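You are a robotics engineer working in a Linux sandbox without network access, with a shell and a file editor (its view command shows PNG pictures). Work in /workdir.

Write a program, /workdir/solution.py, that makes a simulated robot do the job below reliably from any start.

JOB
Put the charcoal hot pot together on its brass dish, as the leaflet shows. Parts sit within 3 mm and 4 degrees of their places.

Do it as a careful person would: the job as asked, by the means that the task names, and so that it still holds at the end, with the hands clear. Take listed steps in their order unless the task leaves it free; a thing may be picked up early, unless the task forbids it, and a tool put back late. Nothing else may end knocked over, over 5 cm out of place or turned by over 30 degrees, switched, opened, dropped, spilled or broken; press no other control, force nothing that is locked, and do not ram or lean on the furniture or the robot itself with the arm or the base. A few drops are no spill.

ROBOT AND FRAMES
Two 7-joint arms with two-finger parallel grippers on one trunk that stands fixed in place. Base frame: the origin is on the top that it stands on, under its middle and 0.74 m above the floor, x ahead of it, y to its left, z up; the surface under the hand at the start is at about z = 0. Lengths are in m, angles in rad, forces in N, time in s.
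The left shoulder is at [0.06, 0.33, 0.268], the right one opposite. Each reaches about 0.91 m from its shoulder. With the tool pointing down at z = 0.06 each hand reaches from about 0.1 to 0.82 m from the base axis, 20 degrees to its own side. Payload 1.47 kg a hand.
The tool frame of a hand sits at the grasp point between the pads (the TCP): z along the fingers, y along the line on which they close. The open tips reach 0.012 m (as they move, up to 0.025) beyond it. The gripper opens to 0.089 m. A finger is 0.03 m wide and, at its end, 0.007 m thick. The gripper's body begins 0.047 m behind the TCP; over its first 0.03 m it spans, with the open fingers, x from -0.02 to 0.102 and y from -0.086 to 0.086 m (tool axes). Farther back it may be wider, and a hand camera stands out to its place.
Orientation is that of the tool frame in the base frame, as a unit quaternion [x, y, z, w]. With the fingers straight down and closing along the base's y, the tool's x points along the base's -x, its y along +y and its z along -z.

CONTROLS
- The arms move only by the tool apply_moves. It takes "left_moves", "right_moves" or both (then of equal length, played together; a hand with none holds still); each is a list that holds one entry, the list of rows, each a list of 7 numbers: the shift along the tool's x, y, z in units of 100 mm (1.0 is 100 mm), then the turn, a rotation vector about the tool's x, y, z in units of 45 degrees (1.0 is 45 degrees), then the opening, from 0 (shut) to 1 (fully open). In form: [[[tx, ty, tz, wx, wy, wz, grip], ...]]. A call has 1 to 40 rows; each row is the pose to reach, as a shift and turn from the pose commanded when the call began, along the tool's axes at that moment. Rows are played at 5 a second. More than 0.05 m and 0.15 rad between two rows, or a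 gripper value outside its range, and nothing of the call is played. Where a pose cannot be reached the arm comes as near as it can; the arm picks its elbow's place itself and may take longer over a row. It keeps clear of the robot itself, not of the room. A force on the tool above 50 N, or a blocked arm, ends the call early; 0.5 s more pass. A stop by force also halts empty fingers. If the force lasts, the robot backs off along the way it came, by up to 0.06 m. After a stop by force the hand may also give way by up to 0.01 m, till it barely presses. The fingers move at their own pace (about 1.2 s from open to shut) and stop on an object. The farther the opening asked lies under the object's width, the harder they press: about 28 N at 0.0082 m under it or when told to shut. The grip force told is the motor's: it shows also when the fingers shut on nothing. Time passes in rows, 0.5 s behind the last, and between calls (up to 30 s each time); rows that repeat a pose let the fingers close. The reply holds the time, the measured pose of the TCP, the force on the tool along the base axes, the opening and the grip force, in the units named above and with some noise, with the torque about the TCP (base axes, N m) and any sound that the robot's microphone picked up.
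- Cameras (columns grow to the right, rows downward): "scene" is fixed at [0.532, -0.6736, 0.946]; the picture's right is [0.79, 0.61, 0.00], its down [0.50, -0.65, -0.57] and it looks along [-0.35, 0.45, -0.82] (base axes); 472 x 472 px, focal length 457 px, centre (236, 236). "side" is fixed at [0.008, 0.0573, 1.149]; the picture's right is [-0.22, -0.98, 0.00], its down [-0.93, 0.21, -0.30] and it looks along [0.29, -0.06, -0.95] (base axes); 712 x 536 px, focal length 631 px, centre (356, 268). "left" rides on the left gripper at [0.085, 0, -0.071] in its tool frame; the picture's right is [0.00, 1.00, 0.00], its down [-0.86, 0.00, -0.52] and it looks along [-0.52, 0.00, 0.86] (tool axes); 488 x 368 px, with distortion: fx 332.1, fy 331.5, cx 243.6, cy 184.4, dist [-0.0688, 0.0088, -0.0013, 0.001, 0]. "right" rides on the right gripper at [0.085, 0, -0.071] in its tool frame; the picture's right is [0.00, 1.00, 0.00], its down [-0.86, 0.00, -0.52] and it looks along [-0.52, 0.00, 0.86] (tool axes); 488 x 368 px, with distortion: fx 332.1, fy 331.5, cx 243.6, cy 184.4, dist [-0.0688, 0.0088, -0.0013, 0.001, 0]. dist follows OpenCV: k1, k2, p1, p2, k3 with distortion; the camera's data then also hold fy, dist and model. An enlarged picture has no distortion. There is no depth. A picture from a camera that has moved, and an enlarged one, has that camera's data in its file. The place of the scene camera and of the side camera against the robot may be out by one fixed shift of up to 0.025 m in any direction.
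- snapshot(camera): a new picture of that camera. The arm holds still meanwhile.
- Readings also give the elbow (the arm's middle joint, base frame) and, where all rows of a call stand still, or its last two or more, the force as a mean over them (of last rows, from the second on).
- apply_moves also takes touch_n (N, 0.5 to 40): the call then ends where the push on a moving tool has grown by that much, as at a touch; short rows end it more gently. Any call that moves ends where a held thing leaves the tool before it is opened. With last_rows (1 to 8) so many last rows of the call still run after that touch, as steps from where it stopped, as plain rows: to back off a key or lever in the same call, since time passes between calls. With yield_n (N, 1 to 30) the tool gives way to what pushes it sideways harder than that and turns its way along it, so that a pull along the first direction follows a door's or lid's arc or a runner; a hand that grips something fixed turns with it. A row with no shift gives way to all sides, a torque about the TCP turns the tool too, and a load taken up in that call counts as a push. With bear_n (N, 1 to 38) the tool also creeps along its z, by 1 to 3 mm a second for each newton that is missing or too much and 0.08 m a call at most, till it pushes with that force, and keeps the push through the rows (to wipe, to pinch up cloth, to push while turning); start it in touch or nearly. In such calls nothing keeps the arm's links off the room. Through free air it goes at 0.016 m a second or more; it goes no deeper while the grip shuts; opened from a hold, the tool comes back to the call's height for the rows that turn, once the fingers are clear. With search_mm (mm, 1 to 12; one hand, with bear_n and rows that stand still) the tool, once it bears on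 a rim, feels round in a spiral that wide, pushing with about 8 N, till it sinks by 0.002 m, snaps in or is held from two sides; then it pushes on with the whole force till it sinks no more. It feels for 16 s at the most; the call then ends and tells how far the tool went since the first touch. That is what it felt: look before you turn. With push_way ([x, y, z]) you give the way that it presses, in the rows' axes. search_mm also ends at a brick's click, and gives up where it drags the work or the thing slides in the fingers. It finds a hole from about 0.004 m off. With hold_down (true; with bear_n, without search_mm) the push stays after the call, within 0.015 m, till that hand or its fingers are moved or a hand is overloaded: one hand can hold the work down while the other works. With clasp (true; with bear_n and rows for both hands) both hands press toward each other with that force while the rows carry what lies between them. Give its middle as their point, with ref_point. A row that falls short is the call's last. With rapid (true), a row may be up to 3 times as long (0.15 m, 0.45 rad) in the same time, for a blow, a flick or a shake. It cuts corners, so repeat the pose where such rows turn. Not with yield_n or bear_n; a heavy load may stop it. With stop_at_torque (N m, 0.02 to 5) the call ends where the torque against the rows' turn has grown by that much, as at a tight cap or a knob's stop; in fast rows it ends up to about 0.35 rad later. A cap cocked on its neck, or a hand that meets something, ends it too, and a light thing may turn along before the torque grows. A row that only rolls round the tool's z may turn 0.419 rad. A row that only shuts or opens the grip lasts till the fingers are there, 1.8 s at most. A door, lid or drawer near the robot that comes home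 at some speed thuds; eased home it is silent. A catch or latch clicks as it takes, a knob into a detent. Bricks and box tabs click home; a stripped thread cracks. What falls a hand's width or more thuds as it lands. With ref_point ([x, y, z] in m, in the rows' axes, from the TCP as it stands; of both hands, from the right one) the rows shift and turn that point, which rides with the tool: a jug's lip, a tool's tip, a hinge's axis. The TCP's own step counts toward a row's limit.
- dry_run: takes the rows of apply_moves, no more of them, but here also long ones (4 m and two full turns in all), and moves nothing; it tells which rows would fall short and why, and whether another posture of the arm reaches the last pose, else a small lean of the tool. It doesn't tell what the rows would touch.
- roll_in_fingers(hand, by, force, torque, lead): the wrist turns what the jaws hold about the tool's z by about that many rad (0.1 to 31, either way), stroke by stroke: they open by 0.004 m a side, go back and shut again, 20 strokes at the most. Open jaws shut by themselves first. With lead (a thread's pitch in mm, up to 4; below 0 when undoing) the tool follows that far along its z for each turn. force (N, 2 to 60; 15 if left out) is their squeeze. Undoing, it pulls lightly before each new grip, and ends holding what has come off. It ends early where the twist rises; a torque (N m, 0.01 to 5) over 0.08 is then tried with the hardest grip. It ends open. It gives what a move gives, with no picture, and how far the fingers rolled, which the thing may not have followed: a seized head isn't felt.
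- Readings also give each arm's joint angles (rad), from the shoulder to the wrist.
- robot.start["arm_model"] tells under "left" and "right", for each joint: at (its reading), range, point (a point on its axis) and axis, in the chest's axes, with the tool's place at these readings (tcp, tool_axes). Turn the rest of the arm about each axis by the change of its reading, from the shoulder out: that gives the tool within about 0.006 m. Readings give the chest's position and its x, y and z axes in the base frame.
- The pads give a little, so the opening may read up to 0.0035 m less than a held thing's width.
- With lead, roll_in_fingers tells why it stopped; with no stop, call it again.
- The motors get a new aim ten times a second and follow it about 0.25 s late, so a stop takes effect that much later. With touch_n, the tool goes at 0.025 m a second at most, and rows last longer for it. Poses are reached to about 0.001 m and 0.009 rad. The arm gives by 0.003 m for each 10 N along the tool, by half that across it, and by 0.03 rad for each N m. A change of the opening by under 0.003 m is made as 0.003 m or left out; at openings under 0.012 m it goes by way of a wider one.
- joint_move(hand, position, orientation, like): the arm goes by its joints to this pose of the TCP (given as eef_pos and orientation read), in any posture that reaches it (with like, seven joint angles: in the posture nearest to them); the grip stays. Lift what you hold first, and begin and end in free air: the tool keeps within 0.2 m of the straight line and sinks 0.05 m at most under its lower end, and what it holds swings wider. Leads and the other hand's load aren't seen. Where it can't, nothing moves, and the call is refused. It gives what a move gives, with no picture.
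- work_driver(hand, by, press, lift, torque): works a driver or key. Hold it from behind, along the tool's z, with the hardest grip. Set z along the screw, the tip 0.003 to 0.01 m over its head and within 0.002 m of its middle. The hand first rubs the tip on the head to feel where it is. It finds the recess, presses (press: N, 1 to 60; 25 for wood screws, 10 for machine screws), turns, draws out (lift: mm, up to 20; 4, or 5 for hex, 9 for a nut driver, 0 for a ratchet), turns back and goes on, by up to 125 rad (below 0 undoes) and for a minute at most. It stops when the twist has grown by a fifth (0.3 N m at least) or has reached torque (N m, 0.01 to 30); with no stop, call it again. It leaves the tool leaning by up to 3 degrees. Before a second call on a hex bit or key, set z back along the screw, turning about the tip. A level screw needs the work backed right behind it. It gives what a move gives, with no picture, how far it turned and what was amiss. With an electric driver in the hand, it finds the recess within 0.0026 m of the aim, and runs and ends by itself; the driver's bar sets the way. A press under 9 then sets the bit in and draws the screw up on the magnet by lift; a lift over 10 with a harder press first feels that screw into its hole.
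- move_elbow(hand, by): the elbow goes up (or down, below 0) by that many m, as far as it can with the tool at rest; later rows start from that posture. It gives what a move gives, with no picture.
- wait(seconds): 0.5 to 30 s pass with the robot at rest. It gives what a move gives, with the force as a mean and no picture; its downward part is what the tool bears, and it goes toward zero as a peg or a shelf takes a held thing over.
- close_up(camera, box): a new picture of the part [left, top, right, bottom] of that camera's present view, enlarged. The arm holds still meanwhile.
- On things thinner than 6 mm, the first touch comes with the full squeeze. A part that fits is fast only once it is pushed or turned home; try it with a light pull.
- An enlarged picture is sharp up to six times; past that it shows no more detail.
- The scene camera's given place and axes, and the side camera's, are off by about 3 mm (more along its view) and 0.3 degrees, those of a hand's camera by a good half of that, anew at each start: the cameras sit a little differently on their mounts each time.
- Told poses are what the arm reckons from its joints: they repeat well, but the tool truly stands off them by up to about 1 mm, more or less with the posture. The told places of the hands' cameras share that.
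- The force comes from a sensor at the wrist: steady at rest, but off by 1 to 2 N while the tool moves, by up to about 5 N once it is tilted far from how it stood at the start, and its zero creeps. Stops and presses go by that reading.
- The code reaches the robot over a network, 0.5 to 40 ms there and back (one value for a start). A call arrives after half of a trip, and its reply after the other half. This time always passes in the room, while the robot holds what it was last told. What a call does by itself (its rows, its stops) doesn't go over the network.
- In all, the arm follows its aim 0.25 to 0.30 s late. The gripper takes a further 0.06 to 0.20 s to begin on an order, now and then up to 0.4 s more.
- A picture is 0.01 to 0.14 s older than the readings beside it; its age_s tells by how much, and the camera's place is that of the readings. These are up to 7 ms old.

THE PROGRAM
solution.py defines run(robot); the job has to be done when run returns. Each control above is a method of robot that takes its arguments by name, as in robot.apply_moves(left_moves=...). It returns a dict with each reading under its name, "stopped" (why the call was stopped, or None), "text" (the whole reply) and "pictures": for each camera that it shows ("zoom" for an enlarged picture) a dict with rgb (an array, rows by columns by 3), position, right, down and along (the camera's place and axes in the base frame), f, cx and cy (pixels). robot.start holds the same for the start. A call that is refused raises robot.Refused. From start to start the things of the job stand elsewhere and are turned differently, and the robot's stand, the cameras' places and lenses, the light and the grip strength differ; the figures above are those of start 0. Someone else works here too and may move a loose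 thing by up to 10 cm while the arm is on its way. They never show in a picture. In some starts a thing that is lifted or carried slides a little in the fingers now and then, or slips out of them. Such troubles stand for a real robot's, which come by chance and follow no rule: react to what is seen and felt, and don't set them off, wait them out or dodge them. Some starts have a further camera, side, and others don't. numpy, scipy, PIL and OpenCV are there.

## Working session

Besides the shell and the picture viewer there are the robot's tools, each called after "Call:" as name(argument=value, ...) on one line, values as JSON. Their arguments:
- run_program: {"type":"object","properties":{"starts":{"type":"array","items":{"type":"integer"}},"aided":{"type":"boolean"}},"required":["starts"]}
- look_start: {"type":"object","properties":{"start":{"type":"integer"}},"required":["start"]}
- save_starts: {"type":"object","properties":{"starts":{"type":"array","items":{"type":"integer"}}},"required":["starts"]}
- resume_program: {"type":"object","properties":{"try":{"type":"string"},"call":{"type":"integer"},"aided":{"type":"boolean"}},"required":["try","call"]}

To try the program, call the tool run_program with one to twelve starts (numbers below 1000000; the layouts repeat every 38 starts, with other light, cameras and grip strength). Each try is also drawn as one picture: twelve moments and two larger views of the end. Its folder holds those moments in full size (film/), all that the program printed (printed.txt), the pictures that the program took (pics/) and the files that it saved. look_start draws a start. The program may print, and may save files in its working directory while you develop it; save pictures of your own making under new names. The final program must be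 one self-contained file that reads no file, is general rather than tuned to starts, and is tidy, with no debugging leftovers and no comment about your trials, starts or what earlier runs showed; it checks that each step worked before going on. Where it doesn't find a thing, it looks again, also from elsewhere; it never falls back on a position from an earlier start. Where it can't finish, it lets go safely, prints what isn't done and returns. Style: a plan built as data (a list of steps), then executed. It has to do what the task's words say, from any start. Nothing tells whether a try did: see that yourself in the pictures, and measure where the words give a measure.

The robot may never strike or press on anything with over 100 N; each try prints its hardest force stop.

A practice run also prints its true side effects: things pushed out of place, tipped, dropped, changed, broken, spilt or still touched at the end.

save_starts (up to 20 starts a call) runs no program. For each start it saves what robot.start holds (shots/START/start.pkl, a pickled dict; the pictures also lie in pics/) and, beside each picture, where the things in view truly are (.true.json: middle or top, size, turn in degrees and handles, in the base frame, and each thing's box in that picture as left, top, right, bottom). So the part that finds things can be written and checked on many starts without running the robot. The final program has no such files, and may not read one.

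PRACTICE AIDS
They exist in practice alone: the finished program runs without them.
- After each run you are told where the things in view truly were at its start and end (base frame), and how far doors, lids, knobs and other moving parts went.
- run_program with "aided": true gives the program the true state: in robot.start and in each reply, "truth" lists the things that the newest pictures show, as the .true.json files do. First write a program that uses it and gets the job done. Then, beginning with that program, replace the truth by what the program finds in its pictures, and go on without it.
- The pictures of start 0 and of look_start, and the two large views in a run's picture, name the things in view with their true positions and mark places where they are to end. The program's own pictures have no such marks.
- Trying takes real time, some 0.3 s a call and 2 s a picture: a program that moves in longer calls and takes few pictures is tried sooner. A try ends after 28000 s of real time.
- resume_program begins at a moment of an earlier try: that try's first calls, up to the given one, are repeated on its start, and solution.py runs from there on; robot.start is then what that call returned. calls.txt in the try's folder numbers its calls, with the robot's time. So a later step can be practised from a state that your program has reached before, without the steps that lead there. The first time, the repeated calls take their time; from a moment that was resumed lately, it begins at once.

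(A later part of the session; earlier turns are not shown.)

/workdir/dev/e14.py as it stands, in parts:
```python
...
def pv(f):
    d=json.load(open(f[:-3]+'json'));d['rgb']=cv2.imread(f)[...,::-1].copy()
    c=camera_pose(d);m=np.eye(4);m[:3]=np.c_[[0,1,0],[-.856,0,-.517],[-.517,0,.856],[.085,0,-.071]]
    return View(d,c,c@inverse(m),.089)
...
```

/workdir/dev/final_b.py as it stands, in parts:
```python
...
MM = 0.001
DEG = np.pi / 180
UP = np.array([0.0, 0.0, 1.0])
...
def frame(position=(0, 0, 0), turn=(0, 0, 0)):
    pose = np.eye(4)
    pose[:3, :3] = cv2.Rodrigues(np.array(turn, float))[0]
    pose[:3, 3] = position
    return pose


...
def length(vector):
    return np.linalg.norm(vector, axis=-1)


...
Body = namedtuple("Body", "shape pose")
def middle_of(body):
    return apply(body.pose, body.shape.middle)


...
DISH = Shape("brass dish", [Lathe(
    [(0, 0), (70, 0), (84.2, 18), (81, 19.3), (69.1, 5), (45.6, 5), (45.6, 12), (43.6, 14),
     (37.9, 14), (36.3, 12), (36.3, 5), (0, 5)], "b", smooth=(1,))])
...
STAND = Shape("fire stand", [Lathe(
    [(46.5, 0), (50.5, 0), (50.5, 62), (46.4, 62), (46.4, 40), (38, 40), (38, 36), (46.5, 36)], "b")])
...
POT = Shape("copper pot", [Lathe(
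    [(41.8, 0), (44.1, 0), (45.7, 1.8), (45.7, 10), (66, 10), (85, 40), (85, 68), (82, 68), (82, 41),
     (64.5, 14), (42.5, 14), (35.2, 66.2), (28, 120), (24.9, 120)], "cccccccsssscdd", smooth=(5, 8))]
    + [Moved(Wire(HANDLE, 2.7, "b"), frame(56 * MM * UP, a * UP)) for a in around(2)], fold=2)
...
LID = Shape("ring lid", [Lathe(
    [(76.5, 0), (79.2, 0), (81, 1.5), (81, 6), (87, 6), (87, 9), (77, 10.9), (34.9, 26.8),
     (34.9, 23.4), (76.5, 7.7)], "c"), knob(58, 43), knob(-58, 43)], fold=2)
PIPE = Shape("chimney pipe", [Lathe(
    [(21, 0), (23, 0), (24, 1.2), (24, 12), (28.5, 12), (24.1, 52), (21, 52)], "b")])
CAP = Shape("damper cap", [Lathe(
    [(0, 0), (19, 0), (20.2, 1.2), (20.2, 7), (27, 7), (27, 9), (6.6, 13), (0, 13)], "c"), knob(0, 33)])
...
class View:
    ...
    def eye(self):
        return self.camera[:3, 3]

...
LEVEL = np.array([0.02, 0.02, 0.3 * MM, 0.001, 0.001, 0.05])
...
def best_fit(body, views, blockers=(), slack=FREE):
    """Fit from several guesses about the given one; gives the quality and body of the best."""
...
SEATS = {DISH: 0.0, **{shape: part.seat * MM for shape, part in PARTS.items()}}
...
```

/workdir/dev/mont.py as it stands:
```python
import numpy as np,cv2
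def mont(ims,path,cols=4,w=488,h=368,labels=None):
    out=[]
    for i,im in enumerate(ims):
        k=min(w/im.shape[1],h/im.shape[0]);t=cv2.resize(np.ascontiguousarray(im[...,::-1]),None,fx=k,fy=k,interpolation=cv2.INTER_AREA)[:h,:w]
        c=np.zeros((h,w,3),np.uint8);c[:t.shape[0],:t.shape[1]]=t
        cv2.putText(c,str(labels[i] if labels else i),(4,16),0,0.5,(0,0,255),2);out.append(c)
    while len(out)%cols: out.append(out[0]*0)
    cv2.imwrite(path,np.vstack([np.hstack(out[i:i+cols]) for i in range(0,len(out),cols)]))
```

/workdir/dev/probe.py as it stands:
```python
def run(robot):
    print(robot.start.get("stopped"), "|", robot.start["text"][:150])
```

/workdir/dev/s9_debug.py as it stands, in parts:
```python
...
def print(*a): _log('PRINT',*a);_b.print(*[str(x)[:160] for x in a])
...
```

Call:
resume_program(try="038_start250", call=251)

```text
start 250: the program ran to its end; ended at 449 s after 0 calls; force stops 1, the hardest at 50 N; side effects: none; picture: runs/040_start250/film.png
truly, at the start (base frame, m): brass dish middle [0.355, -0.08, 0.01], turned -99.0 degrees; ash pan middle [0.136, 0.124, 0.013], turned 29.0 degrees; brass fire stand middle [0.236, 0.355, 0.041], turned 77.0 degrees; iron grate middle [0.189, -0.282, 0.025], turned -4.0 degrees; charcoal briquette middle [0.319, 0.122, 0.03], turned -95.0 degrees; copper hot pot middle [0.484, 0.328, 0.07], turned -52.0 degrees; broth divider middle [0.213, -0.485, 0.029], turned -70.0 degrees; copper ring lid middle [0.438, -0.444, 0.032], turned 81.0 degrees; chimney pipe middle [0.418, 0.092, 0.036], turned 140.0 degrees; damper cap middle [0.418, -0.274, 0.027], turned -168.0 degrees; hot pot leaflet middle [0.63, -0.11, 0.133], turned -90.0 degrees; white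 board middle [0.344, 0.241, 0.005], turned -95.0 degrees; cream board middle [0.338, -0.404, 0.005], turned -82.0 degrees
truly, at the end (base frame, m): brass dish middle [0.355, -0.08, 0.01], turned -99.0 degrees; brass fire stand middle [0.356, -0.08, 0.036], turned 77.0 degrees; iron grate middle [0.354, -0.08, 0.06], turned 17.0 degrees; charcoal briquette middle [0.355, -0.08, 0.071], turned -43.0 degrees; copper hot pot middle [0.464, 0.324, 0.07], turned -47.0 degrees; broth divider middle [0.213, -0.485, 0.029], turned -70.0 degrees; copper ring lid middle [0.438, -0.444, 0.032], turned 81.0 degrees; chimney pipe middle [0.415, 0.084, 0.036], turned 145.0 degrees; damper cap middle [0.418, -0.274, 0.027], turned -168.0 degrees; cream board middle [0.338, -0.404, 0.005], turned -82.0 degrees; white board middle [0.328, 0.226, 0.005], turned -90.0 degrees; hot pot leaflet middle [0.63, -0.11, 0.133], turned -90.0 degrees; bamboo tray middle [0.528, 0.6, 0.011], turned -90.0 degrees
None | time: 448.5
left_eef_pos: [0.4715, 0.3314, 0.2253]
left_orientation: [0.935, 0.352, -0.027, 0.007]
left_ft_force: [-0.4, -0.4, -0.3]
left_wrist_torque
```

Call:
resume_program(try="038_start250", call=451)

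```text
start 250: the program ran to its end; ended at 804 s after 0 calls; force stops 0; side effects: none; picture: runs/041_start250/film.png
truly, at the start (base frame, m): brass dish middle [0.355, -0.08, 0.01], turned -99.0 degrees; ash pan middle [0.136, 0.124, 0.013], turned 29.0 degrees; brass fire stand middle [0.236, 0.355, 0.041], turned 77.0 degrees; iron grate middle [0.189, -0.282, 0.025], turned -4.0 degrees; charcoal briquette middle [0.319, 0.122, 0.03], turned -95.0 degrees; copper hot pot middle [0.484, 0.328, 0.07], turned -52.0 degrees; broth divider middle [0.213, -0.485, 0.029], turned -70.0 degrees; copper ring lid middle [0.438, -0.444, 0.032], turned 81.0 degrees; chimney pipe middle [0.418, 0.092, 0.036], turned 140.0 degrees; damper cap middle [0.418, -0.274, 0.027], turned -168.0 degrees; hot pot leaflet middle [0.63, -0.11, 0.133], turned -90.0 degrees; white board middle [0.344, 0.241, 0.005], turned -95.0 degrees; cream board middle [0.338, -0.404, 0.005], turned -82.0 degrees
truly, at the end (base frame, m): brass dish middle [0.355, -0.08, 0.01], turned -99.0 degrees; brass fire stand middle [0.355, -0.08, 0.036], turned 77.0 degrees; charcoal briquette middle [0.355, -0.08, 0.071], turned -43.0 degrees; copper hot pot middle [0.354, -0.079, 0.117], turned -104.0 degrees; broth divider middle [0.367, -0.065, 0.094], turned -44.0 degrees; copper ring lid middle [0.355, -0.078, 0.141], turned 78.0 degrees; chimney pipe middle [0.354, -0.08, 0.191], turned 163.0 degrees; damper cap middle [0.354, -0.079, 0.227], turned -150.0 degrees; cream board middle [0.338, -0.404, 0.005], turned -82.0 degrees; white board middle [0.328, 0.226, 0.005], turned -90.0 degrees; bamboo tray middle [0.528, 0.6, 0.011], turned -90.0 degrees
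None | time: 803.7
left_eef_pos: [0.4197, 0.3607, 0.3394]
left_orientation: [0.989, 0.0, 0.149, -0.001]
left_ft_force: [0.9, -0.5, 0.4]
left_mean force: [0.7
```

```bash
cd /workdir; cp dev/final_b.py solution.py; ls -dt runs/* | head -3
```

```text
runs/041_start250
runs/040_start250
runs/039_start251
```

```bash
cd /workdir; cp dev/probe.py solution.py
```

```text
(no output)
```

Call:
resume_program(try="038_start250", call=97)

```text
start 250: the program ran to its end; ended at 186 s after 0 calls; force stops 0; side effects: hp ash is still touched; picture: runs/042_start250/film.png
truly, at the start (base frame, m): brass dish middle [0.355, -0.08, 0.01], turned -99.0 degrees; ash pan middle [0.136, 0.124, 0.013], turned 29.0 degrees; brass fire stand middle [0.236, 0.355, 0.041], turned 77.0 degrees; iron grate middle [0.189, -0.282, 0.025], turned -4.0 degrees; charcoal briquette middle [0.319, 0.122, 0.03], turned -95.0 degrees; copper hot pot middle [0.484, 0.328, 0.07], turned -52.0 degrees; broth divider middle [0.213, -0.485, 0.029], turned -70.0 degrees; copper ring lid middle [0.438, -0.444, 0.032], turned 81.0 degrees; chimney pipe middle [0.418, 0.092, 0.036], turned 140.0 degrees; damper cap middle [0.418, -0.274, 0.027], turned -168.0 degrees; hot pot leaflet middle [0.63, -0.11, 0.133], turned -90.0 degrees; white board middle [0.344, 0.241, 0.005], turned -95.0 degrees; cream board middle [0.338, -0.404, 0.005], turned -82.0 degrees
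truly, at the end (base frame, m): brass dish middle [0.355, -0.08, 0.01], turned -99.0 degrees; ash pan middle [0.354, -0.08, 0.018], turned 29.0 degrees; brass fire stand middle [0.236, 0.355, 0.041], turned 77.0 degrees; iron grate middle [0.189, -0.282, 0.025], turned -4.0 degrees; charcoal briquette middle [0.319, 0.122, 0.03], turned -95.0 degrees; copper hot pot middle [0.484, 0.328, 0.07], turned -52.0 degrees; broth divider middle [0.213, -0.485, 0.029], turned -70.0 degrees; copper ring lid middle [0.438, -0.444, 0.032], turned 81.0 degrees; chimney pipe middle [0.418, 0.092, 0.036], turned 140.0 degrees; damper cap middle [0.418, -0.274, 0.027], turned -168.0 degrees; cream board middle [0.338, -0.404, 0.005], turned -82.0 degrees; hot pot leaflet middle [0.63, -0.11, 0.133], turned -90.0 degrees; white board middle [0.344, 0.241, 0.005], turned -95.0 degrees
None | time: 186.1
left_eef_pos: [0.3576, -0.0829, 0.0415]
left_orientation: [0.899, -0.418, -0.12, -0.05]
left_ft_force: [-1.6, 0.5, 1.6]
left_wrist_torque:
```

Call:
resume_program(try="038_start250", call=132)

```text
start 250: the program ran to its end; ended at 244 s after 0 calls; force stops 1, the hardest at 50 N; side effects: hp stand is still touched; picture: runs/043_start250/film.png
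truly, at the start (base frame, m): brass dish middle [0.355, -0.08, 0.01], turned -99.0 degrees; ash pan middle [0.136, 0.124, 0.013], turned 29.0 degrees; brass fire stand middle [0.236, 0.355, 0.041], turned 77.0 degrees; iron grate middle [0.189, -0.282, 0.025], turned -4.0 degrees; charcoal briquette middle [0.319, 0.122, 0.03], turned -95.0 degrees; copper hot pot middle [0.484, 0.328, 0.07], turned -52.0 degrees; broth divider middle [0.213, -0.485, 0.029], turned -70.0 degrees; copper ring lid middle [0.438, -0.444, 0.032], turned 81.0 degrees; chimney pipe middle [0.418, 0.092, 0.036], turned 140.0 degrees; damper cap middle [0.418, -0.274, 0.027], turned -168.0 degrees; hot pot leaflet middle [0.63, -0.11, 0.133], turned -90.0 degrees; white board middle [0.344, 0.241, 0.005], turned -95.0 degrees; cream board middle [0.338, -0.404, 0.005], turned -82.0 degrees
truly, at the end (base frame, m): brass dish middle [0.355, -0.08, 0.01], turned -99.0 degrees; ash pan middle [0.355, -0.08, 0.018], turned 29.0 degrees; brass fire stand middle [0.356, -0.08, 0.036], turned 77.0 degrees; iron grate middle [0.189, -0.282, 0.025], turned -4.0 degrees; charcoal briquette middle [0.312, 0.106, 0.03], turned -90.0 degrees; copper hot pot middle [0.464, 0.324, 0.07], turned -47.0 degrees; broth divider middle [0.213, -0.485, 0.029], turned -70.0 degrees; copper ring lid middle [0.438, -0.444, 0.032], turned 81.0 degrees; chimney pipe middle [0.415, 0.084, 0.036], turned 145.0 degrees; damper cap middle [0.418, -0.274, 0.027], turned -168.0 degrees; hot pot leaflet middle [0.63, -0.11, 0.133], turned -90.0 degrees; cream board middle [0.338, -0.404, 0.005], turned -82.0 degrees; white board middle [0.328, 0.226, 0.005], turned -90.0 degrees
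None | time: 243.7
left_eef_pos: [0.3915, -0.0487, 0.0738]
left_orientation: [0.908, -0.419, -0.009, 0.002]
left_ft_force: [-0.2, -0.4, -0.6]
left_wrist_torq
```

Call:
resume_program(try="038_start250", call=181)

```text
start 250: the program ran to its end; ended at 325 s after 0 calls; force stops 0; side effects: hp grate is still touched; picture: runs/044_start250/film.png
truly, at the start (base frame, m): brass dish middle [0.355, -0.08, 0.01], turned -99.0 degrees; ash pan middle [0.136, 0.124, 0.013], turned 29.0 degrees; brass fire stand middle [0.236, 0.355, 0.041], turned 77.0 degrees; iron grate middle [0.189, -0.282, 0.025], turned -4.0 degrees; charcoal briquette middle [0.319, 0.122, 0.03], turned -95.0 degrees; copper hot pot middle [0.484, 0.328, 0.07], turned -52.0 degrees; broth divider middle [0.213, -0.485, 0.029], turned -70.0 degrees; copper ring lid middle [0.438, -0.444, 0.032], turned 81.0 degrees; chimney pipe middle [0.418, 0.092, 0.036], turned 140.0 degrees; damper cap middle [0.418, -0.274, 0.027], turned -168.0 degrees; hot pot leaflet middle [0.63, -0.11, 0.133], turned -90.0 degrees; white board middle [0.344, 0.241, 0.005], turned -95.0 degrees; cream board middle [0.338, -0.404, 0.005], turned -82.0 degrees
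truly, at the end (base frame, m): brass dish middle [0.355, -0.08, 0.01], turned -99.0 degrees; ash pan middle [0.355, -0.08, 0.018], turned 29.0 degrees; brass fire stand middle [0.356, -0.08, 0.036], turned 77.0 degrees; iron grate middle [0.354, -0.08, 0.06], turned 17.0 degrees; charcoal briquette middle [0.312, 0.106, 0.03], turned -90.0 degrees; copper hot pot middle [0.464, 0.324, 0.07], turned -47.0 degrees; broth divider middle [0.213, -0.485, 0.029], turned -70.0 degrees; copper ring lid middle [0.438, -0.444, 0.032], turned 81.0 degrees; chimney pipe middle [0.415, 0.084, 0.036], turned 145.0 degrees; damper cap middle [0.418, -0.274, 0.027], turned -168.0 degrees; hot pot leaflet middle [0.63, -0.11, 0.133], turned -90.0 degrees; white board middle [0.328, 0.226, 0.005], turned -90.0 degrees; cream board middle [0.338, -0.404, 0.005], turned -82.0 degrees
stopped in row 17 (right hand): the force on the tool changed by as much as was asked; the commanded pose now lies on the row's line, as far along as the tool got | time: 325.0
left_eef_pos: [0.4146, 0.1431, 0.2548]
left_orientation: [0.757, 0.585, -0.231, 0.177]
left_ft_force: [-1.2, 0.5, 0.2]
left_wrist_torque:
```

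Call:
resume_program(try="038_start250", call=223)

```text
start 250: the program ran to its end; ended at 396 s after 0 calls; force stops 0; side effects: hp coal is still touched; picture: runs/045_start250/film.png
truly, at the start (base frame, m): brass dish middle [0.355, -0.08, 0.01], turned -99.0 degrees; ash pan middle [0.136, 0.124, 0.013], turned 29.0 degrees; brass fire stand middle [0.236, 0.355, 0.041], turned 77.0 degrees; iron grate middle [0.189, -0.282, 0.025], turned -4.0 degrees; charcoal briquette middle [0.319, 0.122, 0.03], turned -95.0 degrees; copper hot pot middle [0.484, 0.328, 0.07], turned -52.0 degrees; broth divider middle [0.213, -0.485, 0.029], turned -70.0 degrees; copper ring lid middle [0.438, -0.444, 0.032], turned 81.0 degrees; chimney pipe middle [0.418, 0.092, 0.036], turned 140.0 degrees; damper cap middle [0.418, -0.274, 0.027], turned -168.0 degrees; hot pot leaflet middle [0.63, -0.11, 0.133], turned -90.0 degrees; white board middle [0.344, 0.241, 0.005], turned -95.0 degrees; cream board middle [0.338, -0.404, 0.005], turned -82.0 degrees
truly, at the end (base frame, m): brass dish middle [0.355, -0.08, 0.01], turned -99.0 degrees; ash pan middle [0.355, -0.08, 0.018], turned 29.0 degrees; brass fire stand middle [0.356, -0.08, 0.036], turned 77.0 degrees; iron grate middle [0.354, -0.08, 0.06], turned 17.0 degrees; charcoal briquette middle [0.355, -0.08, 0.071], turned -43.0 degrees; copper hot pot middle [0.464, 0.324, 0.07], turned -47.0 degrees; broth divider middle [0.213, -0.485, 0.029], turned -70.0 degrees; copper ring lid middle [0.438, -0.444, 0.032], turned 81.0 degrees; chimney pipe middle [0.415, 0.084, 0.036], turned 145.0 degrees; damper cap middle [0.418, -0.274, 0.027], turned -168.0 degrees; hot pot leaflet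 middle [0.63, -0.11, 0.133], turned -90.0 degrees; cream board middle [0.338, -0.404, 0.005], turned -82.0 degrees; white board middle [0.328, 0.226, 0.005], turned -90.0 degrees
None | time: 396.2
left_eef_pos: [0.3587, -0.0809, 0.0949]
left_orientation: [0.986, -0.11, -0.128, -0.013]
left_ft_force: [-1.1, -0.1, 0.0]
left_wrist_torqu
```

```bash
cd /workdir; cp dev/final_b.py solution.py
```

```text
(no output)
```

```bash
cd /workdir; cat > solution.py <<'E'
def run(robot):
    print(robot.start.get("stopped"), "|", {k: v for k, v in robot.start.items() if k.startswith("left") or k == "sound"})
E
```

```text
(no output)
```

Call:
resume_program(try="038_start250", call=119)

```text
start 250: the program ran to its end; ended at 224 s after 0 calls; force stops 0; side effects: none; picture: runs/046_start250/film.png
truly, at the start (base frame, m): brass dish middle [0.355, -0.08, 0.01], turned -99.0 degrees; ash pan middle [0.136, 0.124, 0.013], turned 29.0 degrees; brass fire stand middle [0.236, 0.355, 0.041], turned 77.0 degrees; iron grate middle [0.189, -0.282, 0.025], turned -4.0 degrees; charcoal briquette middle [0.319, 0.122, 0.03], turned -95.0 degrees; copper hot pot middle [0.484, 0.328, 0.07], turned -52.0 degrees; broth divider middle [0.213, -0.485, 0.029], turned -70.0 degrees; copper ring lid middle [0.438, -0.444, 0.032], turned 81.0 degrees; chimney pipe middle [0.418, 0.092, 0.036], turned 140.0 degrees; damper cap middle [0.418, -0.274, 0.027], turned -168.0 degrees; hot pot leaflet middle [0.63, -0.11, 0.133], turned -90.0 degrees; white board middle [0.344, 0.241, 0.005], turned -95.0 degrees; cream board middle [0.338, -0.404, 0.005], turned -82.0 degrees
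truly, at the end (base frame, m): brass dish middle [0.355, -0.08, 0.01], turned -99.0 degrees; ash pan middle [0.355, -0.08, 0.018], turned 29.0 degrees; brass fire stand middle [0.236, 0.355, 0.041], turned 77.0 degrees; iron grate middle [0.189, -0.282, 0.025], turned -4.0 degrees; charcoal briquette middle [0.319, 0.122, 0.03], turned -95.0 degrees; copper hot pot middle [0.484, 0.328, 0.07], turned -52.0 degrees; broth divider middle [0.213, -0.485, 0.029], turned -70.0 degrees; copper ring lid middle [0.438, -0.444, 0.032], turned 81.0 degrees; chimney pipe middle [0.418, 0.092, 0.036], turned 140.0 degrees; damper cap middle [0.418, -0.274, 0.027], turned -168.0 degrees; white board middle [0.344, 0.241, 0.005], turned -95.0 degrees; cream board middle [0.338, -0.404, 0.005], turned -82.0 degrees; red towel middle [0.171, 0.667, 0.023], its own corners [[0.175, 0.779, 0.002], [0.113, 0.652, 0.002], [0.152, 0.552, 0.001], [0.255, 0.727, 0.001]], 23% lying open; hot pot leaflet middle [0.63, -0.11, 0.133], turned -90.0 degrees; bamboo tray middle [0.528, 0.6, 0.011], turned -90.0 degrees
None | {'left_eef_pos': [0.2724, 0.3855, 0.0835], 'left_orientation': [0.907, -0.422, 0.003, 0.0], 'left_ft_force': [0.0, -0.2, 0.0], 'left_wrist_torque': [0.03, 0.0, 0.01], 'left_opening': 0.0256, 'left_grasp_force': 0.0, 'left_joint angles': [-0.002, -0.728, -0.358, 3.077, -0.332, 0.785, -0.906], 'left_elbow': [-0.0979, 0.3481, 0.5202], "left joints allow a turn about the tool's z of": [2.793, -4.538]}
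```

Call:
resume_program(try="038_start250", call=120)

```text
start 250: the program ran to its end; ended at 225 s after 0 calls; force stops 1, the hardest at 50 N; side effects: hp stand is still touched; picture: runs/047_start250/film.png
truly, at the start (base frame, m): brass dish middle [0.355, -0.08, 0.01], turned -99.0 degrees; ash pan middle [0.136, 0.124, 0.013], turned 29.0 degrees; brass fire stand middle [0.236, 0.355, 0.041], turned 77.0 degrees; iron grate middle [0.189, -0.282, 0.025], turned -4.0 degrees; charcoal briquette middle [0.319, 0.122, 0.03], turned -95.0 degrees; copper hot pot middle [0.484, 0.328, 0.07], turned -52.0 degrees; broth divider middle [0.213, -0.485, 0.029], turned -70.0 degrees; copper ring lid middle [0.438, -0.444, 0.032], turned 81.0 degrees; chimney pipe middle [0.418, 0.092, 0.036], turned 140.0 degrees; damper cap middle [0.418, -0.274, 0.027], turned -168.0 degrees; hot pot leaflet middle [0.63, -0.11, 0.133], turned -90.0 degrees; white board middle [0.344, 0.241, 0.005], turned -95.0 degrees; cream board middle [0.338, -0.404, 0.005], turned -82.0 degrees
truly, at the end (base frame, m): brass dish middle [0.355, -0.08, 0.01], turned -99.0 degrees; ash pan middle [0.355, -0.08, 0.018], turned 29.0 degrees; brass fire stand middle [0.238, 0.355, 0.045], turned 77.0 degrees; iron grate middle [0.189, -0.282, 0.025], turned -4.0 degrees; charcoal briquette middle [0.312, 0.106, 0.03], turned -90.0 degrees; copper hot pot middle [0.464, 0.324, 0.07], turned -47.0 degrees; broth divider middle [0.213, -0.485, 0.029], turned -70.0 degrees; copper ring lid middle [0.438, -0.444, 0.032], turned 81.0 degrees; chimney pipe middle [0.415, 0.084, 0.036], turned 145.0 degrees; damper cap middle [0.418, -0.274, 0.027], turned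 -168.0 degrees; white board middle [0.328, 0.226, 0.005], turned -90.0 degrees; cream board middle [0.338, -0.404, 0.005], turned -82.0 degrees; red towel middle [0.171, 0.667, 0.023], its own corners [[0.175, 0.779, 0.002], [0.113, 0.652, 0.002], [0.152, 0.552, 0.001], [0.255, 0.727, 0.001]], 23% lying open; hot pot leaflet middle [0.63, -0.11, 0.133], turned -90.0 degrees; bamboo tray middle [0.528, 0.6, 0.011], turned -90.0 degrees
stopped in row 3 (left hand): the force on the tool passed its limit at 50 N (the readings are from after the stop); the commanded pose is now the measured one | {'left_eef_pos': [0.2728, 0.3859, 0.0836], 'left_orientation': [0.907, -0.421, 0.004, -0.003], 'left_ft_force': [-0.7, -0.3, 0.3], 'left_mean force': [0.24, 1.07, 0.38], 'left_wrist_torque': [0.09, -0.16, 0.0], 'left_opening': 0.0056, 'left_grasp_force': 22.1, 'left_joint angles': [-0.005, -0.733, -0.354, 3.081, -0.335, 0.78, -0.902], 'left_elbow': [-0.1, 0.348, 0.519], "left joints allow a turn about the tool's z of": [2.793, -4.538]}
```

```bash
cd /workdir; cp dev/final_b.py solution.py; python - <<'E'
import cv2,numpy as np
I=[]
for n in (110,114,118,122):
    im=cv2.resize(cv2.imread(f'runs/038_start250/pics/{n}_zoom.png'),(488,368));cv2.putText(im,str(n),(5,20),0,.7,(0,255,255),2);I.append(im)
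cv2.imwrite('dev/m250.png',np.vstack([np.hstack(I[:2]),np.hstack(I[2:])]))
E
```

```text
[ WARN:0@0.007] global loadsave.cpp:275 findDecoder imread_('runs/038_start250/pics/110_zoom.png'): can't open/read file: check file path/integrity
Traceback (most recent call last):
  File "<stdin>", line 4, in <module>
cv2.error: OpenCV(4.12.0) /io/opencv/modules/imgproc/src/resize.cpp:4208: error: (-215:Assertion failed) !ssize.empty() in function 'resize'
```

View /workdir/dev/m250.png

```text
The path /workdir/dev/m250.png does not exist. Please provide a valid path.
```

```bash
cd /workdir; cat > solution.py <<'E'
def run(robot):
    def show(tag, r):
        s = robot.snapshot(camera="left")
        T = s["truth"]["things"] if isinstance(s["truth"], dict) else s["truth"]
        print(tag, r["time"], str(r.get("stopped"))[:80], r["left_ft_force"], r["left_opening"], [(t["name"], t["centre"], t["yaw"], t.get("tilt")) for t in T if t["name"] in ("white board", "brass fire stand")])
    show("begin", robot.start)
    show("rest", robot.wait(seconds=3))
    show("shut", robot.apply_moves(left_moves=[[[0, 0, 0, 0, 0, 0, 0]] * 3]))
E
ls runs/038_start250/pics | grep png | sed -n 25,42p | tr '\n' ' '
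```

```text
092_zoom.png 102_zoom.png 105_zoom.png 109_zoom.png 113_zoom.png 117_zoom.png 118_zoom.png 128_zoom.png 129_zoom.png 130_zoom.png 135_zoom.png 139_zoom.png 144_zoom.png 149_zoom.png 152_zoom.png 153_zoom.png 156_zoom.png 157_zoom.png 
```

Call:
resume_program(try="038_start250", call=119, aided=true)

```text
start 250: the program ran to its end; ended at 229 s after 5 calls; force stops 0; side effects: hp stand is still touched; picture: runs/048_start250/film.png
truly, at the start (base frame, m): brass dish middle [0.355, -0.08, 0.01], turned -99.0 degrees; ash pan middle [0.136, 0.124, 0.013], turned 29.0 degrees; brass fire stand middle [0.236, 0.355, 0.041], turned 77.0 degrees; iron grate middle [0.189, -0.282, 0.025], turned -4.0 degrees; charcoal briquette middle [0.319, 0.122, 0.03], turned -95.0 degrees; copper hot pot middle [0.484, 0.328, 0.07], turned -52.0 degrees; broth divider middle [0.213, -0.485, 0.029], turned -70.0 degrees; copper ring lid middle [0.438, -0.444, 0.032], turned 81.0 degrees; chimney pipe middle [0.418, 0.092, 0.036], turned 140.0 degrees; damper cap middle [0.418, -0.274, 0.027], turned -168.0 degrees; hot pot leaflet middle [0.63, -0.11, 0.133], turned -90.0 degrees; white board middle [0.344, 0.241, 0.005], turned -95.0 degrees; cream board middle [0.338, -0.404, 0.005], turned -82.0 degrees
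truly, at the end (base frame, m): brass dish middle [0.355, -0.08, 0.01], turned -99.0 degrees; ash pan middle [0.355, -0.08, 0.018], turned 29.0 degrees; brass fire stand middle [0.235, 0.354, 0.044], turned 77.0 degrees; iron grate middle [0.189, -0.282, 0.025], turned -4.0 degrees; charcoal briquette middle [0.312, 0.11, 0.03], turned -89.0 degrees; copper hot pot middle [0.467, 0.323, 0.07], turned -49.0 degrees; broth divider middle [0.213, -0.485, 0.029], turned -70.0 degrees; copper ring lid middle [0.438, -0.444, 0.032], turned 81.0 degrees; chimney pipe middle [0.415, 0.084, 0.036], turned 144.0 degrees; damper cap middle [0.418, -0.274, 0.027], turned -168.0 degrees; white board middle [0.33, 0.228, 0.005], turned -91.0 degrees; cream board middle [0.338, -0.404, 0.005], turned -82.0 degrees; red towel middle [0.171, 0.667, 0.023], its own corners [[0.175, 0.779, 0.002], [0.113, 0.652, 0.002], [0.152, 0.552, 0.001], [0.255, 0.727, 0.001]], 23% lying open; hot pot leaflet middle [0.63, -0.11, 0.133], turned -90.0 degrees; bamboo tray middle [0.528, 0.6, 0.011], turned -90.0 degrees
begin 223.6 None [0.0, -0.2, 0.0] 0.0256 [('brass fire stand', [0.236, 0.355, 0.041], 77.0, 0), ('white board', [0.344, 0.241, 0.005], -95.0, 0)]
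rest 227.1 None [-0.1, -0.3, -0.1] 0.0256 [('brass fire stand', [0.236, 0.355, 0.041], 77.0, 0), ('white board', [0.344, 0.241, 0.005], -95.0, 0)]
shut 228.9 None [0.5, 0.3, -3.6] 0.006 [('brass fire stand', [0.235, 0.354, 0.044], 77.0, 1), ('white board', [0.33, 0.228, 0.005], -91.0, 0)]
```

```bash
cd /workdir; cp dev/final_b.py solution.py; sed -n 349,418p solution.py
```

```text
def knob(x, top):
    profile = [(0, -22), (6.2, -22), (8.9, -7.7), (8.5, -2), (0, 0)]
    return Moved(Lathe(profile, "d", smooth=(1, 2)), frame((x * MM, 0, top * MM)))


ON_EDGE = frame(turn=(np.pi / 2, 0, 0))  # puts a plate's polygon into the x-z plane
ACROSS = spun(np.pi / 2) @ ON_EDGE  # and into the y-z plane
SLOT = loop(np.array([(17, -2, 6), (38, -2, 6), (38, 2, 6), (17, 2, 6)]) * MM)
HANDLE = [(81, 17.4), (99, 15.2), (103.1, 10.5), (103.1, -10.5), (99, -15.2), (81, -17.4), (83, 0)]
FIN = [(44.5, 0), (63, 0), (80, 24), (80, 46), (42, 46), (41.5, 28)]

DISH = Shape("brass dish", [Lathe(
    [(0, 0), (70, 0), (84.2, 18), (81, 19.3), (69.1, 5), (45.6, 5), (45.6, 12), (43.6, 14),
     (37.9, 14), (36.3, 12), (36.3, 5), (0, 5)], "b", smooth=(1,))])
PAN = Shape("ash pan", [Lathe(
    [(0, 0), (34.3, 0), (35.5, 1.2), (35.5, 26), (32.5, 26), (32.5, 4), (0, 4)], "s", smooth=(5,))])
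STAND = Shape("fire stand", [Lathe(
    [(46.5, 0), (50.5, 0), (50.5, 62), (46.4, 62), (46.4, 40), (38, 40), (38, 36), (46.5, 36)], "b")])
GRATE = Shape("iron grate", [Lathe(
    [(0, 0), (43.8, 0), (45, 1.2), (45, 6), (6.1, 6), (6.1, 28), (4.5, 30), (0, 30)], "d")],
    marks=[moved_edges(spun(a), SLOT) for a in around(12)], fold=12)
BRIQUETTE = Shape("charcoal briquette", [Moved(
    Plate([23.5 * heading(a + np.pi / 2)[:2] for a in around(6)], 40, "d"), frame(20 * MM * UP))],
    marks=[ring(7 * MM, 0), ring(7 * MM, 40 * MM)], fold=6)
POT = Shape("copper pot", [Lathe(
    [(41.8, 0), (44.1, 0), (45.7, 1.8), (45.7, 10), (66, 10), (85, 40), (85, 68), (82, 68), (82, 41),
     (64.5, 14), (42.5, 14), (35.2, 66.2), (28, 120), (24.9, 120)], "cccccccsssscdd", smooth=(5, 8))]
    + [Moved(Wire(HANDLE, 2.7, "b"), frame(56 * MM * UP, a * UP)) for a in around(2)], fold=2)
DIVIDER = Shape("broth divider", [Lathe([(39.9, 28), (43.4, 28), (43.4, 46), (39.9, 46)], "s")]
                + [Moved(Plate(FIN, 3, "s"), spun(a) @ ACROSS) for a in around(3)], fold=3)
LID = Shape("ring lid", [Lathe(
    [(76.5, 0), (79.2, 0), (81, 1.5), (81, 6), (87, 6), (87, 9), (77, 10.9), (34.9, 26.8),
     (34.9, 23.4), (76.5, 7.7)], "c"), knob(58, 43), knob(-58, 43)], fold=2)
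PIPE = Shape("chimney pipe", [Lathe(
    [(21, 0), (23, 0), (24, 1.2), (24, 12), (28.5, 12), (24.1, 52), (21, 52)], "b")])
CAP = Shape("damper cap", [Lathe(
    [(0, 0), (19, 0), (20.2, 1.2), (20.2, 7), (27, 7), (27, 9), (6.6, 13), (0, 13)], "c"), knob(0, 33)])

LEAFLET = Shape("leaflet", [Moved(Plate([(0, 0), (193, 0), (137, 265)], 420, "s"), ON_EDGE)], fold=1)

# The gripper. A finger's origin is at the tip of its pad, which faces -y.
FULL_OPENING = 0.089
FINGER = Shape("finger", [Moved(Plate(polygon, width, "d"), ACROSS) for polygon, width in (
    ([(0, 0), (7, 0), (7, -44), (0, -44)], 30),
    ([(7, -9), (13.5, -9), (13.5, -44), (7, -44)], 17),
    ([(3, -44), (17, -44), (21, -52), (10, -66), (0, -66)], 27),
    ([(21, -52), (41, -72), (41, -84), (10, -84), (10, -66)], 18))])
PALM = Shape("palm", [Moved(Plate(polygon, width, "s"), ON_EDGE) for polygon, width in (
    ([(-20, -44), (20, -44), (28, -62), (38, -130), (45, -150), (45, -230), (-45, -230),
      (-45, -150), (-38, -130), (-28, -62)], 100),
    ([(-54, -76), (-30, -76), (-30, -130), (-54, -130)], 34),
    ([(30, -108), (70, -80), (66, -70), (90, -56), (108, -90), (84, -106), (30, -128)], 28))])
LINK = Shape("link of an arm", [Lathe([(0, -60), (52, -60), (52, 150), (0, 150)], "s")])
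COLUMN = Shape("column of an arm, with room for its shoulder to turn", [Lathe(
    [(0, -268), (63, -268), (63, -100), (120, -100), (120, 300), (0, 300)], "s")])
MAST = Shape("camera mast", [Moved(Plate(polygon, width, "d"), ON_EDGE) for polygon, width in (
    ([(-60, 0), (55, 0), (60, 140), (-60, 140)], 100),
    ([(-45, 140), (-5, 140), (-145, 730), (-185, 730)], 40))], fold=1)


def tip_reach(opening):
    """How far the fingertips stand beyond the TCP; the fingers swing on links."""
    return np.sqrt(0.055 ** 2 - (opening / 2 - 0.009) ** 2) - 0.030


def fingers(tool, opening):
    pad = frame((0, opening / 2, tip_reach(opening)))
    return [Body(FINGER, tool @ spun(side) @ pad) for side in (0, np.pi)]
```

```bash
cd /workdir; ls runs/048_start250/pics | grep png | tr '\n' ' '; python - <<'E'
import cv2,numpy as np,glob
F=sorted(glob.glob('runs/048_start250/pics/*left.png'))[-2:]
I=[]
for f in ['runs/038_start250/pics/144_zoom.png','runs/038_start250/pics/149_zoom.png']+F:
    im=cv2.resize(cv2.imread(f),(488,368));cv2.putText(im,f[5:8]+f[-13:-4],(5,20),0,.7,(0,255,255),2);I.append(im)
cv2.imwrite('dev/m250.png',np.vstack([np.hstack(I[:2]),np.hstack(I[2:])]))
E
grep -l "passed its limit" runs/*/log.txt runs/*/printed.txt; grep -h -B3 "passed its limit" runs/0[23]*/log.txt | cut -c1-170 | head -40
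```

```text
150_left.png 152_left.png 154_left.png runs/015_start18/log.txt
runs/015_start6/log.txt
runs/021_start10/log.txt
runs/023_start57/log.txt
runs/028_start159/log.txt
runs/034_start159/log.txt
runs/034_start193/log.txt
runs/034_start35/log.txt
runs/034_start77/log.txt
runs/034_start86/log.txt
runs/008_start13/printed.txt
runs/015_start18/printed.txt
runs/015_start6/printed.txt
runs/023_start57/printed.txt
runs/047_start250/printed.txt
 764.6 c48    fit#28 copper pot ['r23'] q 0.72 (0.72/0.59) n 117 moved [-0.6 -1.2 -0.1] [-0.   0.   0.3] 0.6s
 764.6 c48   relate ring lid [ 0.8 -1.9 -0. ] tilt 0.1 yaw 0.4
 764.6 c48 CYC 0.8 down [0, 0, 0, 1, 0, 0] open [0, 0, -1, 1, 0, 0] err 2.1 0.4 Fz -1.9
 768.5 c50    STOP stopped in row 3 (right hand): the force on the tool passed its limit at 50 N (the readings are from after the stop); the commanded pose is now the mea
--
 837.4 c111    fit#72 copper pot ['r57'] q 0.74 (0.74/0.70) n 141 moved [-0.2 -1.8  0.2] [-0.   0.   0.3] 0.5s
 837.4 c111   relate ring lid [ 0.8  0.4 15.4] tilt 0.3 yaw 0.3
 843.4 c114   feel None left [ 0.3 -0.7 -0.2] F [0.2, -0.2, -1.9] None
 843.4 c116    STOP stopped in row 2 (right hand): the force on the tool passed its limit at 50 N (the readings are from after the stop); the commanded pose is now the me
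--
1047.7 c293    fit#196 copper pot ['r158'] q 0.67 (0.67/0.70) n 110 moved [-0.2 -0.9 -0. ] [-0.  -0.   0.2] 0.6s
1047.7 c293   relate ring lid [ 0.6 -0.3 -0. ] tilt 0.2 yaw -0.2
1047.7 c293 CYC -0.3 down [0, 0, 0, 0, -1, -1] open [0, 0, 0, 1, 2, 0] err 0.7 -0.2 Fz -1.5
1051.5 c295    STOP stopped in row 1 (right hand): the force on the tool passed its limit at 50 N (the readings are from after the stop); the commanded pose is now the me
--
1028.7 c113  located ring lid [ 383.5 -598.7   42.9] tilt 164.0 yaw -38.1 [ 380.9 -604.    22.5]
1028.7 c114  grasp right pitch 101 [ 0.47 -0.87  0.07  0.59  1.08 -0.23] [ 0.32 -0.42  0.1   2.51  0.57 -0.99] tilt 36
1038.4 c115   grip right 0.032 0.0324
1038.4 c116    STOP stopped in row 16 (right hand): the force on the tool passed its limit at 50 N (the readings are from after the stop); the commanded pose is now the m
1042.0 c116 PRINT fit the ring lid: the right hand was stopped in row 16 (right hand): the force on the tool passed its limit at 50 N (the readings are from after the sto
--
 696.5 c352    fit#130 ring lid ['l107'] q 0.71 n 253 moved [0.3 0.3 0.2] [-0.   0.  -0.2] 0.6s
 696.5 c352   relate chimney pipe [-0.7  0.2 21.1] tilt 0.8 yaw -58.3
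 702.9 c354   feel None left [ 0.1 -0.1  0.4] F [0.4, -0.9, -0.6] None
 702.9 c355    STOP stopped in row 1 (left hand): the force on the tool passed its limit at 50 N (the readings are from after the stop); the commanded pose is now the mea
--
1115.3 c630 EXP lid -0.3 top pot -1.1 0.5 -0.1 0.61 lid 0.7 0.4 0.0 0.67 F 0.1 -0.8 -0.6
1118.0 c631   feel None left [-0.  -0.8 -0.3] F [-0.3, -1.0, 1.1] None
1118.0 c632 EXP lid -0.3 down pot -0.8 0.6 -0.2 0.46 lid 0.5 0.5 -0.0 0.69 F -0.3 -1.0 1.1
1118.0 c633    STOP stopped in row 2 (right hand): the force on the tool passed its limit at 50 N (the readings are from after the stop); the commanded pose is now the me
--
 697.3 c380    fit#141 ring lid ['r113'] q 0.70 n 278 moved [0.2 0.2 0.1] [-0.  0.  0.] 0.5s
 700.6 c381   feel None left [ 0.4 -0.3  0.1] F [-0.1, -0.1, 0.8] None
 702.1 c382   grip right 0 0.0176
 702.1 c383    STOP stopped in row 2 (right hand): the force on the tool passed its limit at 50 N (the readings are from after the stop); the commanded pose is now the me
 702.9 c383 EXPT the right hand was stopped in row 2 (right hand): the force on the tool passed its limit at 50 N (the readings are from after the stop); the commanded po
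--
1057.2 c597   grip right 0.024 0.0241
1060.1 c599    fit#238 ring lid ['r194'] q 0.64 n 270 moved [ 0.3  0.1 -0.1] [-0. -0.  0.] 0.4s
1063.3 c600   feel None left [ 0.   0.4 -0.3] F [0.1, 0.7, -0.2] None
```

View /workdir/dev/m250.png

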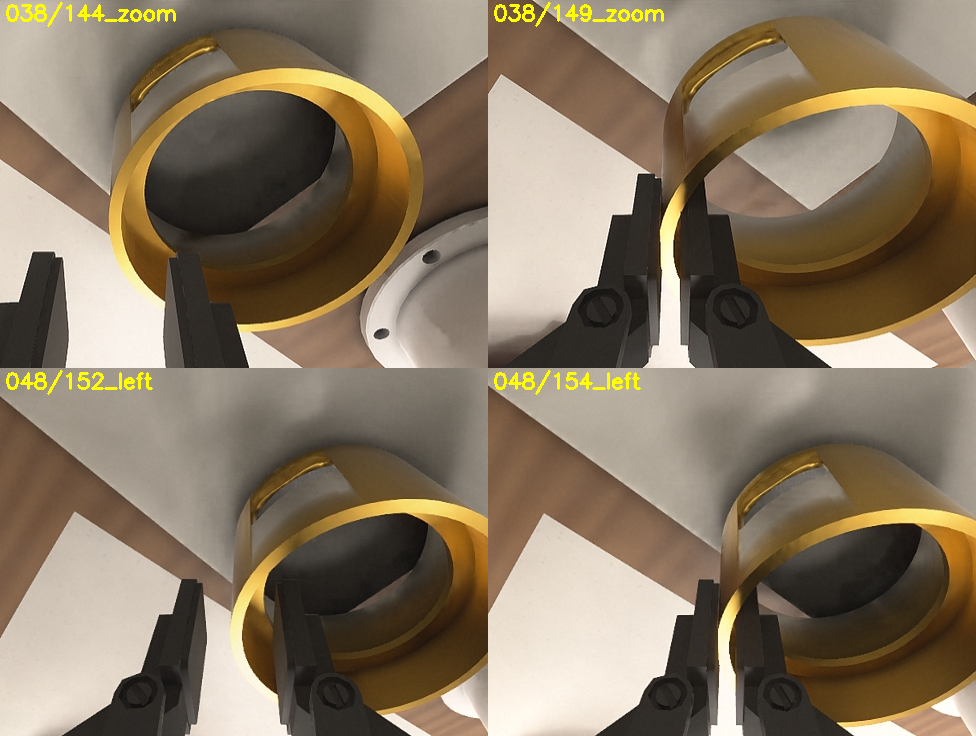

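```bash
cd /workdir; cat > dev/probe2.py <<'E'
import numpy as np
ORDER = "ORDER_HERE"
def run(robot):
    def state():
        s = robot.snapshot(camera="left")
        T = s["truth"]["things"] if isinstance(s["truth"], dict) else s["truth"]
        T = {t["name"]: np.array(t["centre"]) * 1000 for t in T}
        return np.r_[T["white board"][:2], T["brass fire stand"]]
    def rows(L): return robot.apply_moves(left_moves=[[[0, 0, -z / 100, 0, 0, 0, o / 89] for o, z in L]])
    V = dict(p=[(0, 0)] * 3, r=[(o, 0) for o in (22, 19, 16, 13, 10, 7, 4, 0, 0)], s=[(12, 0)] * 2 + [(0, 0)] * 3, l=[(12, 0)] * 2 + [(0, 1), (0, 3), (0, 3)])
    last = state()
    for v in ORDER:
        r = rows(V[v]); now = state()
        print(v, (now - last).round().astype(int).tolist(), r["left_ft_force"][2], "STOP" if r["stopped"] else "", end="; ")
        z = V[v][-1][1]
        if z: rows([(0, -z / 2), (0, -z + .5), (0, -z + .5)])
        rows([(26, -.5 * bool(z))] * 3); last = state()
        if np.abs(last - now)[:2].max() > 1.5: print("on opening", (last - now)[:2].round(), end="; ")
E
sed 's/ORDER_HERE/rrrrrrsssssspppppp/' dev/probe2.py > solution.py
```

```text
(no output)
```

Call:
resume_program(try="038_start250", call=119, aided=true)

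```text
start 250: the program ran to its end; ended at 350 s after 73 calls; force stops 0; side effects: none; picture: runs/049_start250/film.png
truly, at the start (base frame, m): brass dish middle [0.355, -0.08, 0.01], turned -99.0 degrees; ash pan middle [0.136, 0.124, 0.013], turned 29.0 degrees; brass fire stand middle [0.236, 0.355, 0.041], turned 77.0 degrees; iron grate middle [0.189, -0.282, 0.025], turned -4.0 degrees; charcoal briquette middle [0.319, 0.122, 0.03], turned -95.0 degrees; copper hot pot middle [0.484, 0.328, 0.07], turned -52.0 degrees; broth divider middle [0.213, -0.485, 0.029], turned -70.0 degrees; copper ring lid middle [0.438, -0.444, 0.032], turned 81.0 degrees; chimney pipe middle [0.418, 0.092, 0.036], turned 140.0 degrees; damper cap middle [0.418, -0.274, 0.027], turned -168.0 degrees; hot pot leaflet middle [0.63, -0.11, 0.133], turned -90.0 degrees; white board middle [0.344, 0.241, 0.005], turned -95.0 degrees; cream board middle [0.338, -0.404, 0.005], turned -82.0 degrees
truly, at the end (base frame, m): brass dish middle [0.355, -0.08, 0.01], turned -99.0 degrees; ash pan middle [0.355, -0.08, 0.018], turned 29.0 degrees; brass fire stand middle [0.237, 0.355, 0.041], turned 74.0 degrees; iron grate middle [0.189, -0.282, 0.025], turned -4.0 degrees; charcoal briquette middle [0.313, 0.108, 0.03], turned -94.0 degrees; copper hot pot middle [0.465, 0.324, 0.07], turned -49.0 degrees; broth divider middle [0.213, -0.485, 0.029], turned -70.0 degrees; copper ring lid middle [0.438, -0.444, 0.032], turned 81.0 degrees; chimney pipe middle [0.415, 0.083, 0.036], turned 144.0 degrees; damper cap middle [0.418, -0.274, 0.027], turned -168.0 degrees; white board middle [0.33, 0.227, 0.005], turned -91.0 degrees; cream board middle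 [0.338, -0.404, 0.005], turned -82.0 degrees; red towel middle [0.171, 0.667, 0.023], its own corners [[0.175, 0.779, 0.002], [0.113, 0.652, 0.002], [0.152, 0.552, 0.001], [0.255, 0.727, 0.001]], 23% lying open; hot pot leaflet middle [0.63, -0.11, 0.133], turned -90.0 degrees; bamboo tray middle [0.528, 0.6, 0.011], turned -90.0 degrees
r [0, 0, 1, 0, 0] -0.1 ; r [-14, -14, 1, 0, 2] -1.4 ; r [0, 0, -2, 0, 0] 0.6 ; r [0, 0, 0, 0, 0] -0.1 ; r [0, 0, 0, 0, 0] 0.0 ; r [0, 0, 0, 0, 0] 0.0 ; s [0, 0, 0, 0, 0] -0.1 ; s [0, 0, 0, 0, 0] 0.0 ; s [0, 0, 0, 0, 0] -0.2 ; s [0, 0, 0, 0, 0] -0.1 ; s [0, 0, 0, 0, 0] -0.2 ; s [0, 0, 0, 0, 0] 0.0 ; p [0, 0, 0, 0, 0] -0.2 ; p [0, 0, 0, 0, 0] 0.1 ; p [0, 0, -1, 0, 0] -0.4 ; p [0, 0, 1, 0, 0] -0.1 ; p [0, 0, 0, 0, 0] -0.2 ; p [0, 0, 0, 0, 0] -0.1 ;
```

```bash
cd /workdir; cp dev/final_b.py solution.py
```

```text
(no output)
```

```bash
cd /workdir/dev; cat lib.py | head -30; cat > e17.py <<'E'
from lib import *
from e14 import pv
run='038_start251';x,y,yaw=333.1,-185.8,41
err=[np.array([.67,-.94,.94])*MM,np.array([.02,-.18,-3.03])*MM]
F=sorted(glob.glob(f'/workdir/runs/{run}/pics/*zoom.png'))[-2:]
B={p:Body(p,frame((x*MM,y*MM,SEATS[p]),yaw*DEG*UP)) for p in SEATS}
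o=lambda p:[b for q,b in B.items() if q is not p]
V=[]
for f,e in zip(F,err):
    v=pv(f);v.camera=v.camera@frame(e);q,d=best_fit(B[DISH],[v],o(DISH),LEVEL);s=middle_of(d)-middle_of(B[DISH])
    print(f[-12:],v.eye.round(2),'dish',round(q,2),(s*1000).round(2));v.camera=frame(-s)@v.camera;V.append(v)
for p in (STAND,POT,LID,PIPE,CAP):
    q,b=best_fit(B[p],V,o(p),LEVEL);d=(b.pose-B[p].pose)[:2,3]*1000
    print(p.name,round(q,2),d.round(2),round(float(length(d)),2),[((best_fit(b,[v],o(p),LEVEL)[1].pose-B[p].pose)[:2,3]*1000).round(1) for v in V]);B[p]=b
E
python e17.py; python e14.py 038_start245,343,-62,-68,PAN 038_start250,355,-80,77,PAN
```

```text
import os
os.environ['OMP_NUM_THREADS']=os.environ['OPENBLAS_NUM_THREADS']='1'
for _f in ('s0_head','s1_shapes','s2_vision','s3_arm','s4_job'):
    if os.path.exists(f'/workdir/dev/{_f}.py'): exec(compile(open(f'/workdir/dev/{_f}.py').read(),f'/workdir/dev/{_f}.py','exec'))
import pickle,glob,time,sys,json
from mont import mont
TN={'brass dish':DISH,'ash pan':PAN,'brass fire stand':STAND,'iron grate':GRATE,'charcoal briquette':BRIQUETTE,'copper hot pot':POT,'broth divider':DIVIDER,'copper ring lid':LID,'chimney pipe':PIPE,'damper cap':CAP}
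NT={v:k for k,v in TN.items()}
def mkview(d): return View(d['picture'],d['pose'],d['tool'],d['opening'])
def err(body,t):
    c=min((apply(body.pose@spun(a),body.shape.middle+[0,0.0183*(body.shape is DIVIDER),0]) for a in around(3)),key=lambda c:length(c-t['centre']))
    f=body.shape.fold
    return ((c-t['centre'])*1000).round(1),round(tilt_of(body.pose)/DEG-t['tilt'],1),round(wrap(bearing(body.pose[:3,0])/DEG-t['yaw'],360/f),1) if f else 0
def draw(view,bodies,blockers=()):
    im=view.rgb.copy()
    for b in bodies:
        e=view.edges_of(b,blockers)
        if len(e)==0: continue
        e=moved_edges(b.pose,e);w=view.match(e,1)[2]
        for (x,y),q in zip(view.project(e[:,:3]),w): im[int(round(y)),int(round(x))]=(0,255,0) if q>.3 else (0,60,255)
    return im
def oldview(d,key='zoom',w=0.089):
    tool=np.eye(4);tool[:3,:3]=d['R'];tool[:3,3]=d['p']
    return View(d[key],camera_pose(d[key]),tool,d.get('w',w))
def tbody(t):
    s=TN[t['name']];pose=frame(t['centre'],(0,0,t['yaw']*DEG))@frame(-s.middle-[0,0.0183*(s is DIVIDER),0])
    return Body(s,pose)
def tr(d,name=None):
    T=d['truth'];name=name or d['name']
    if isinstance(T,dict): return T if T.get('name')==name else T.get(name)
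457_zoom.png [0.42 0.14 0.38] dish 0.78 [ 0.4   0.32 -0.02]
458_zoom.png [ 0.42 -0.52  0.39] dish 0.7 [ 0.38  0.33 -0.01]
fire stand 0.42 [0.27 0.25] 0.37 [array([0.2, 0.3]), array([0.6, 0.1])]
copper pot 0.51 [ 1.05 -1.02] 1.46 [array([ 1.4, -1. ]), array([ 0.9, -1.3])]
ring lid 0.64 [ 1.2  -2.12] 2.44 [array([ 1.4, -2.1]), array([ 1. , -2.1])]
chimney pipe 0.65 [ 0.23 -1.2 ] 1.22 [array([ 0.5, -0.9]), array([-0., -1.])]
damper cap 0.58 [ 0.08 -0.64] 0.64 [array([ 0.6, -0.4]), array([-0.4, -0.3])]
038_start245 ash pan ['192', '191'] q 0.78 [-0.2  0.2  0. ] yaw 0.0 tilt 0.3
038_start250 ash pan ['190', '128'] q 0.79 [-0.4  0.1 -0.1] yaw 0.0 tilt 0.5
```

```bash
cd /workdir; cmp solution.py dev/final_b.py && echo same
```

```text
same
```

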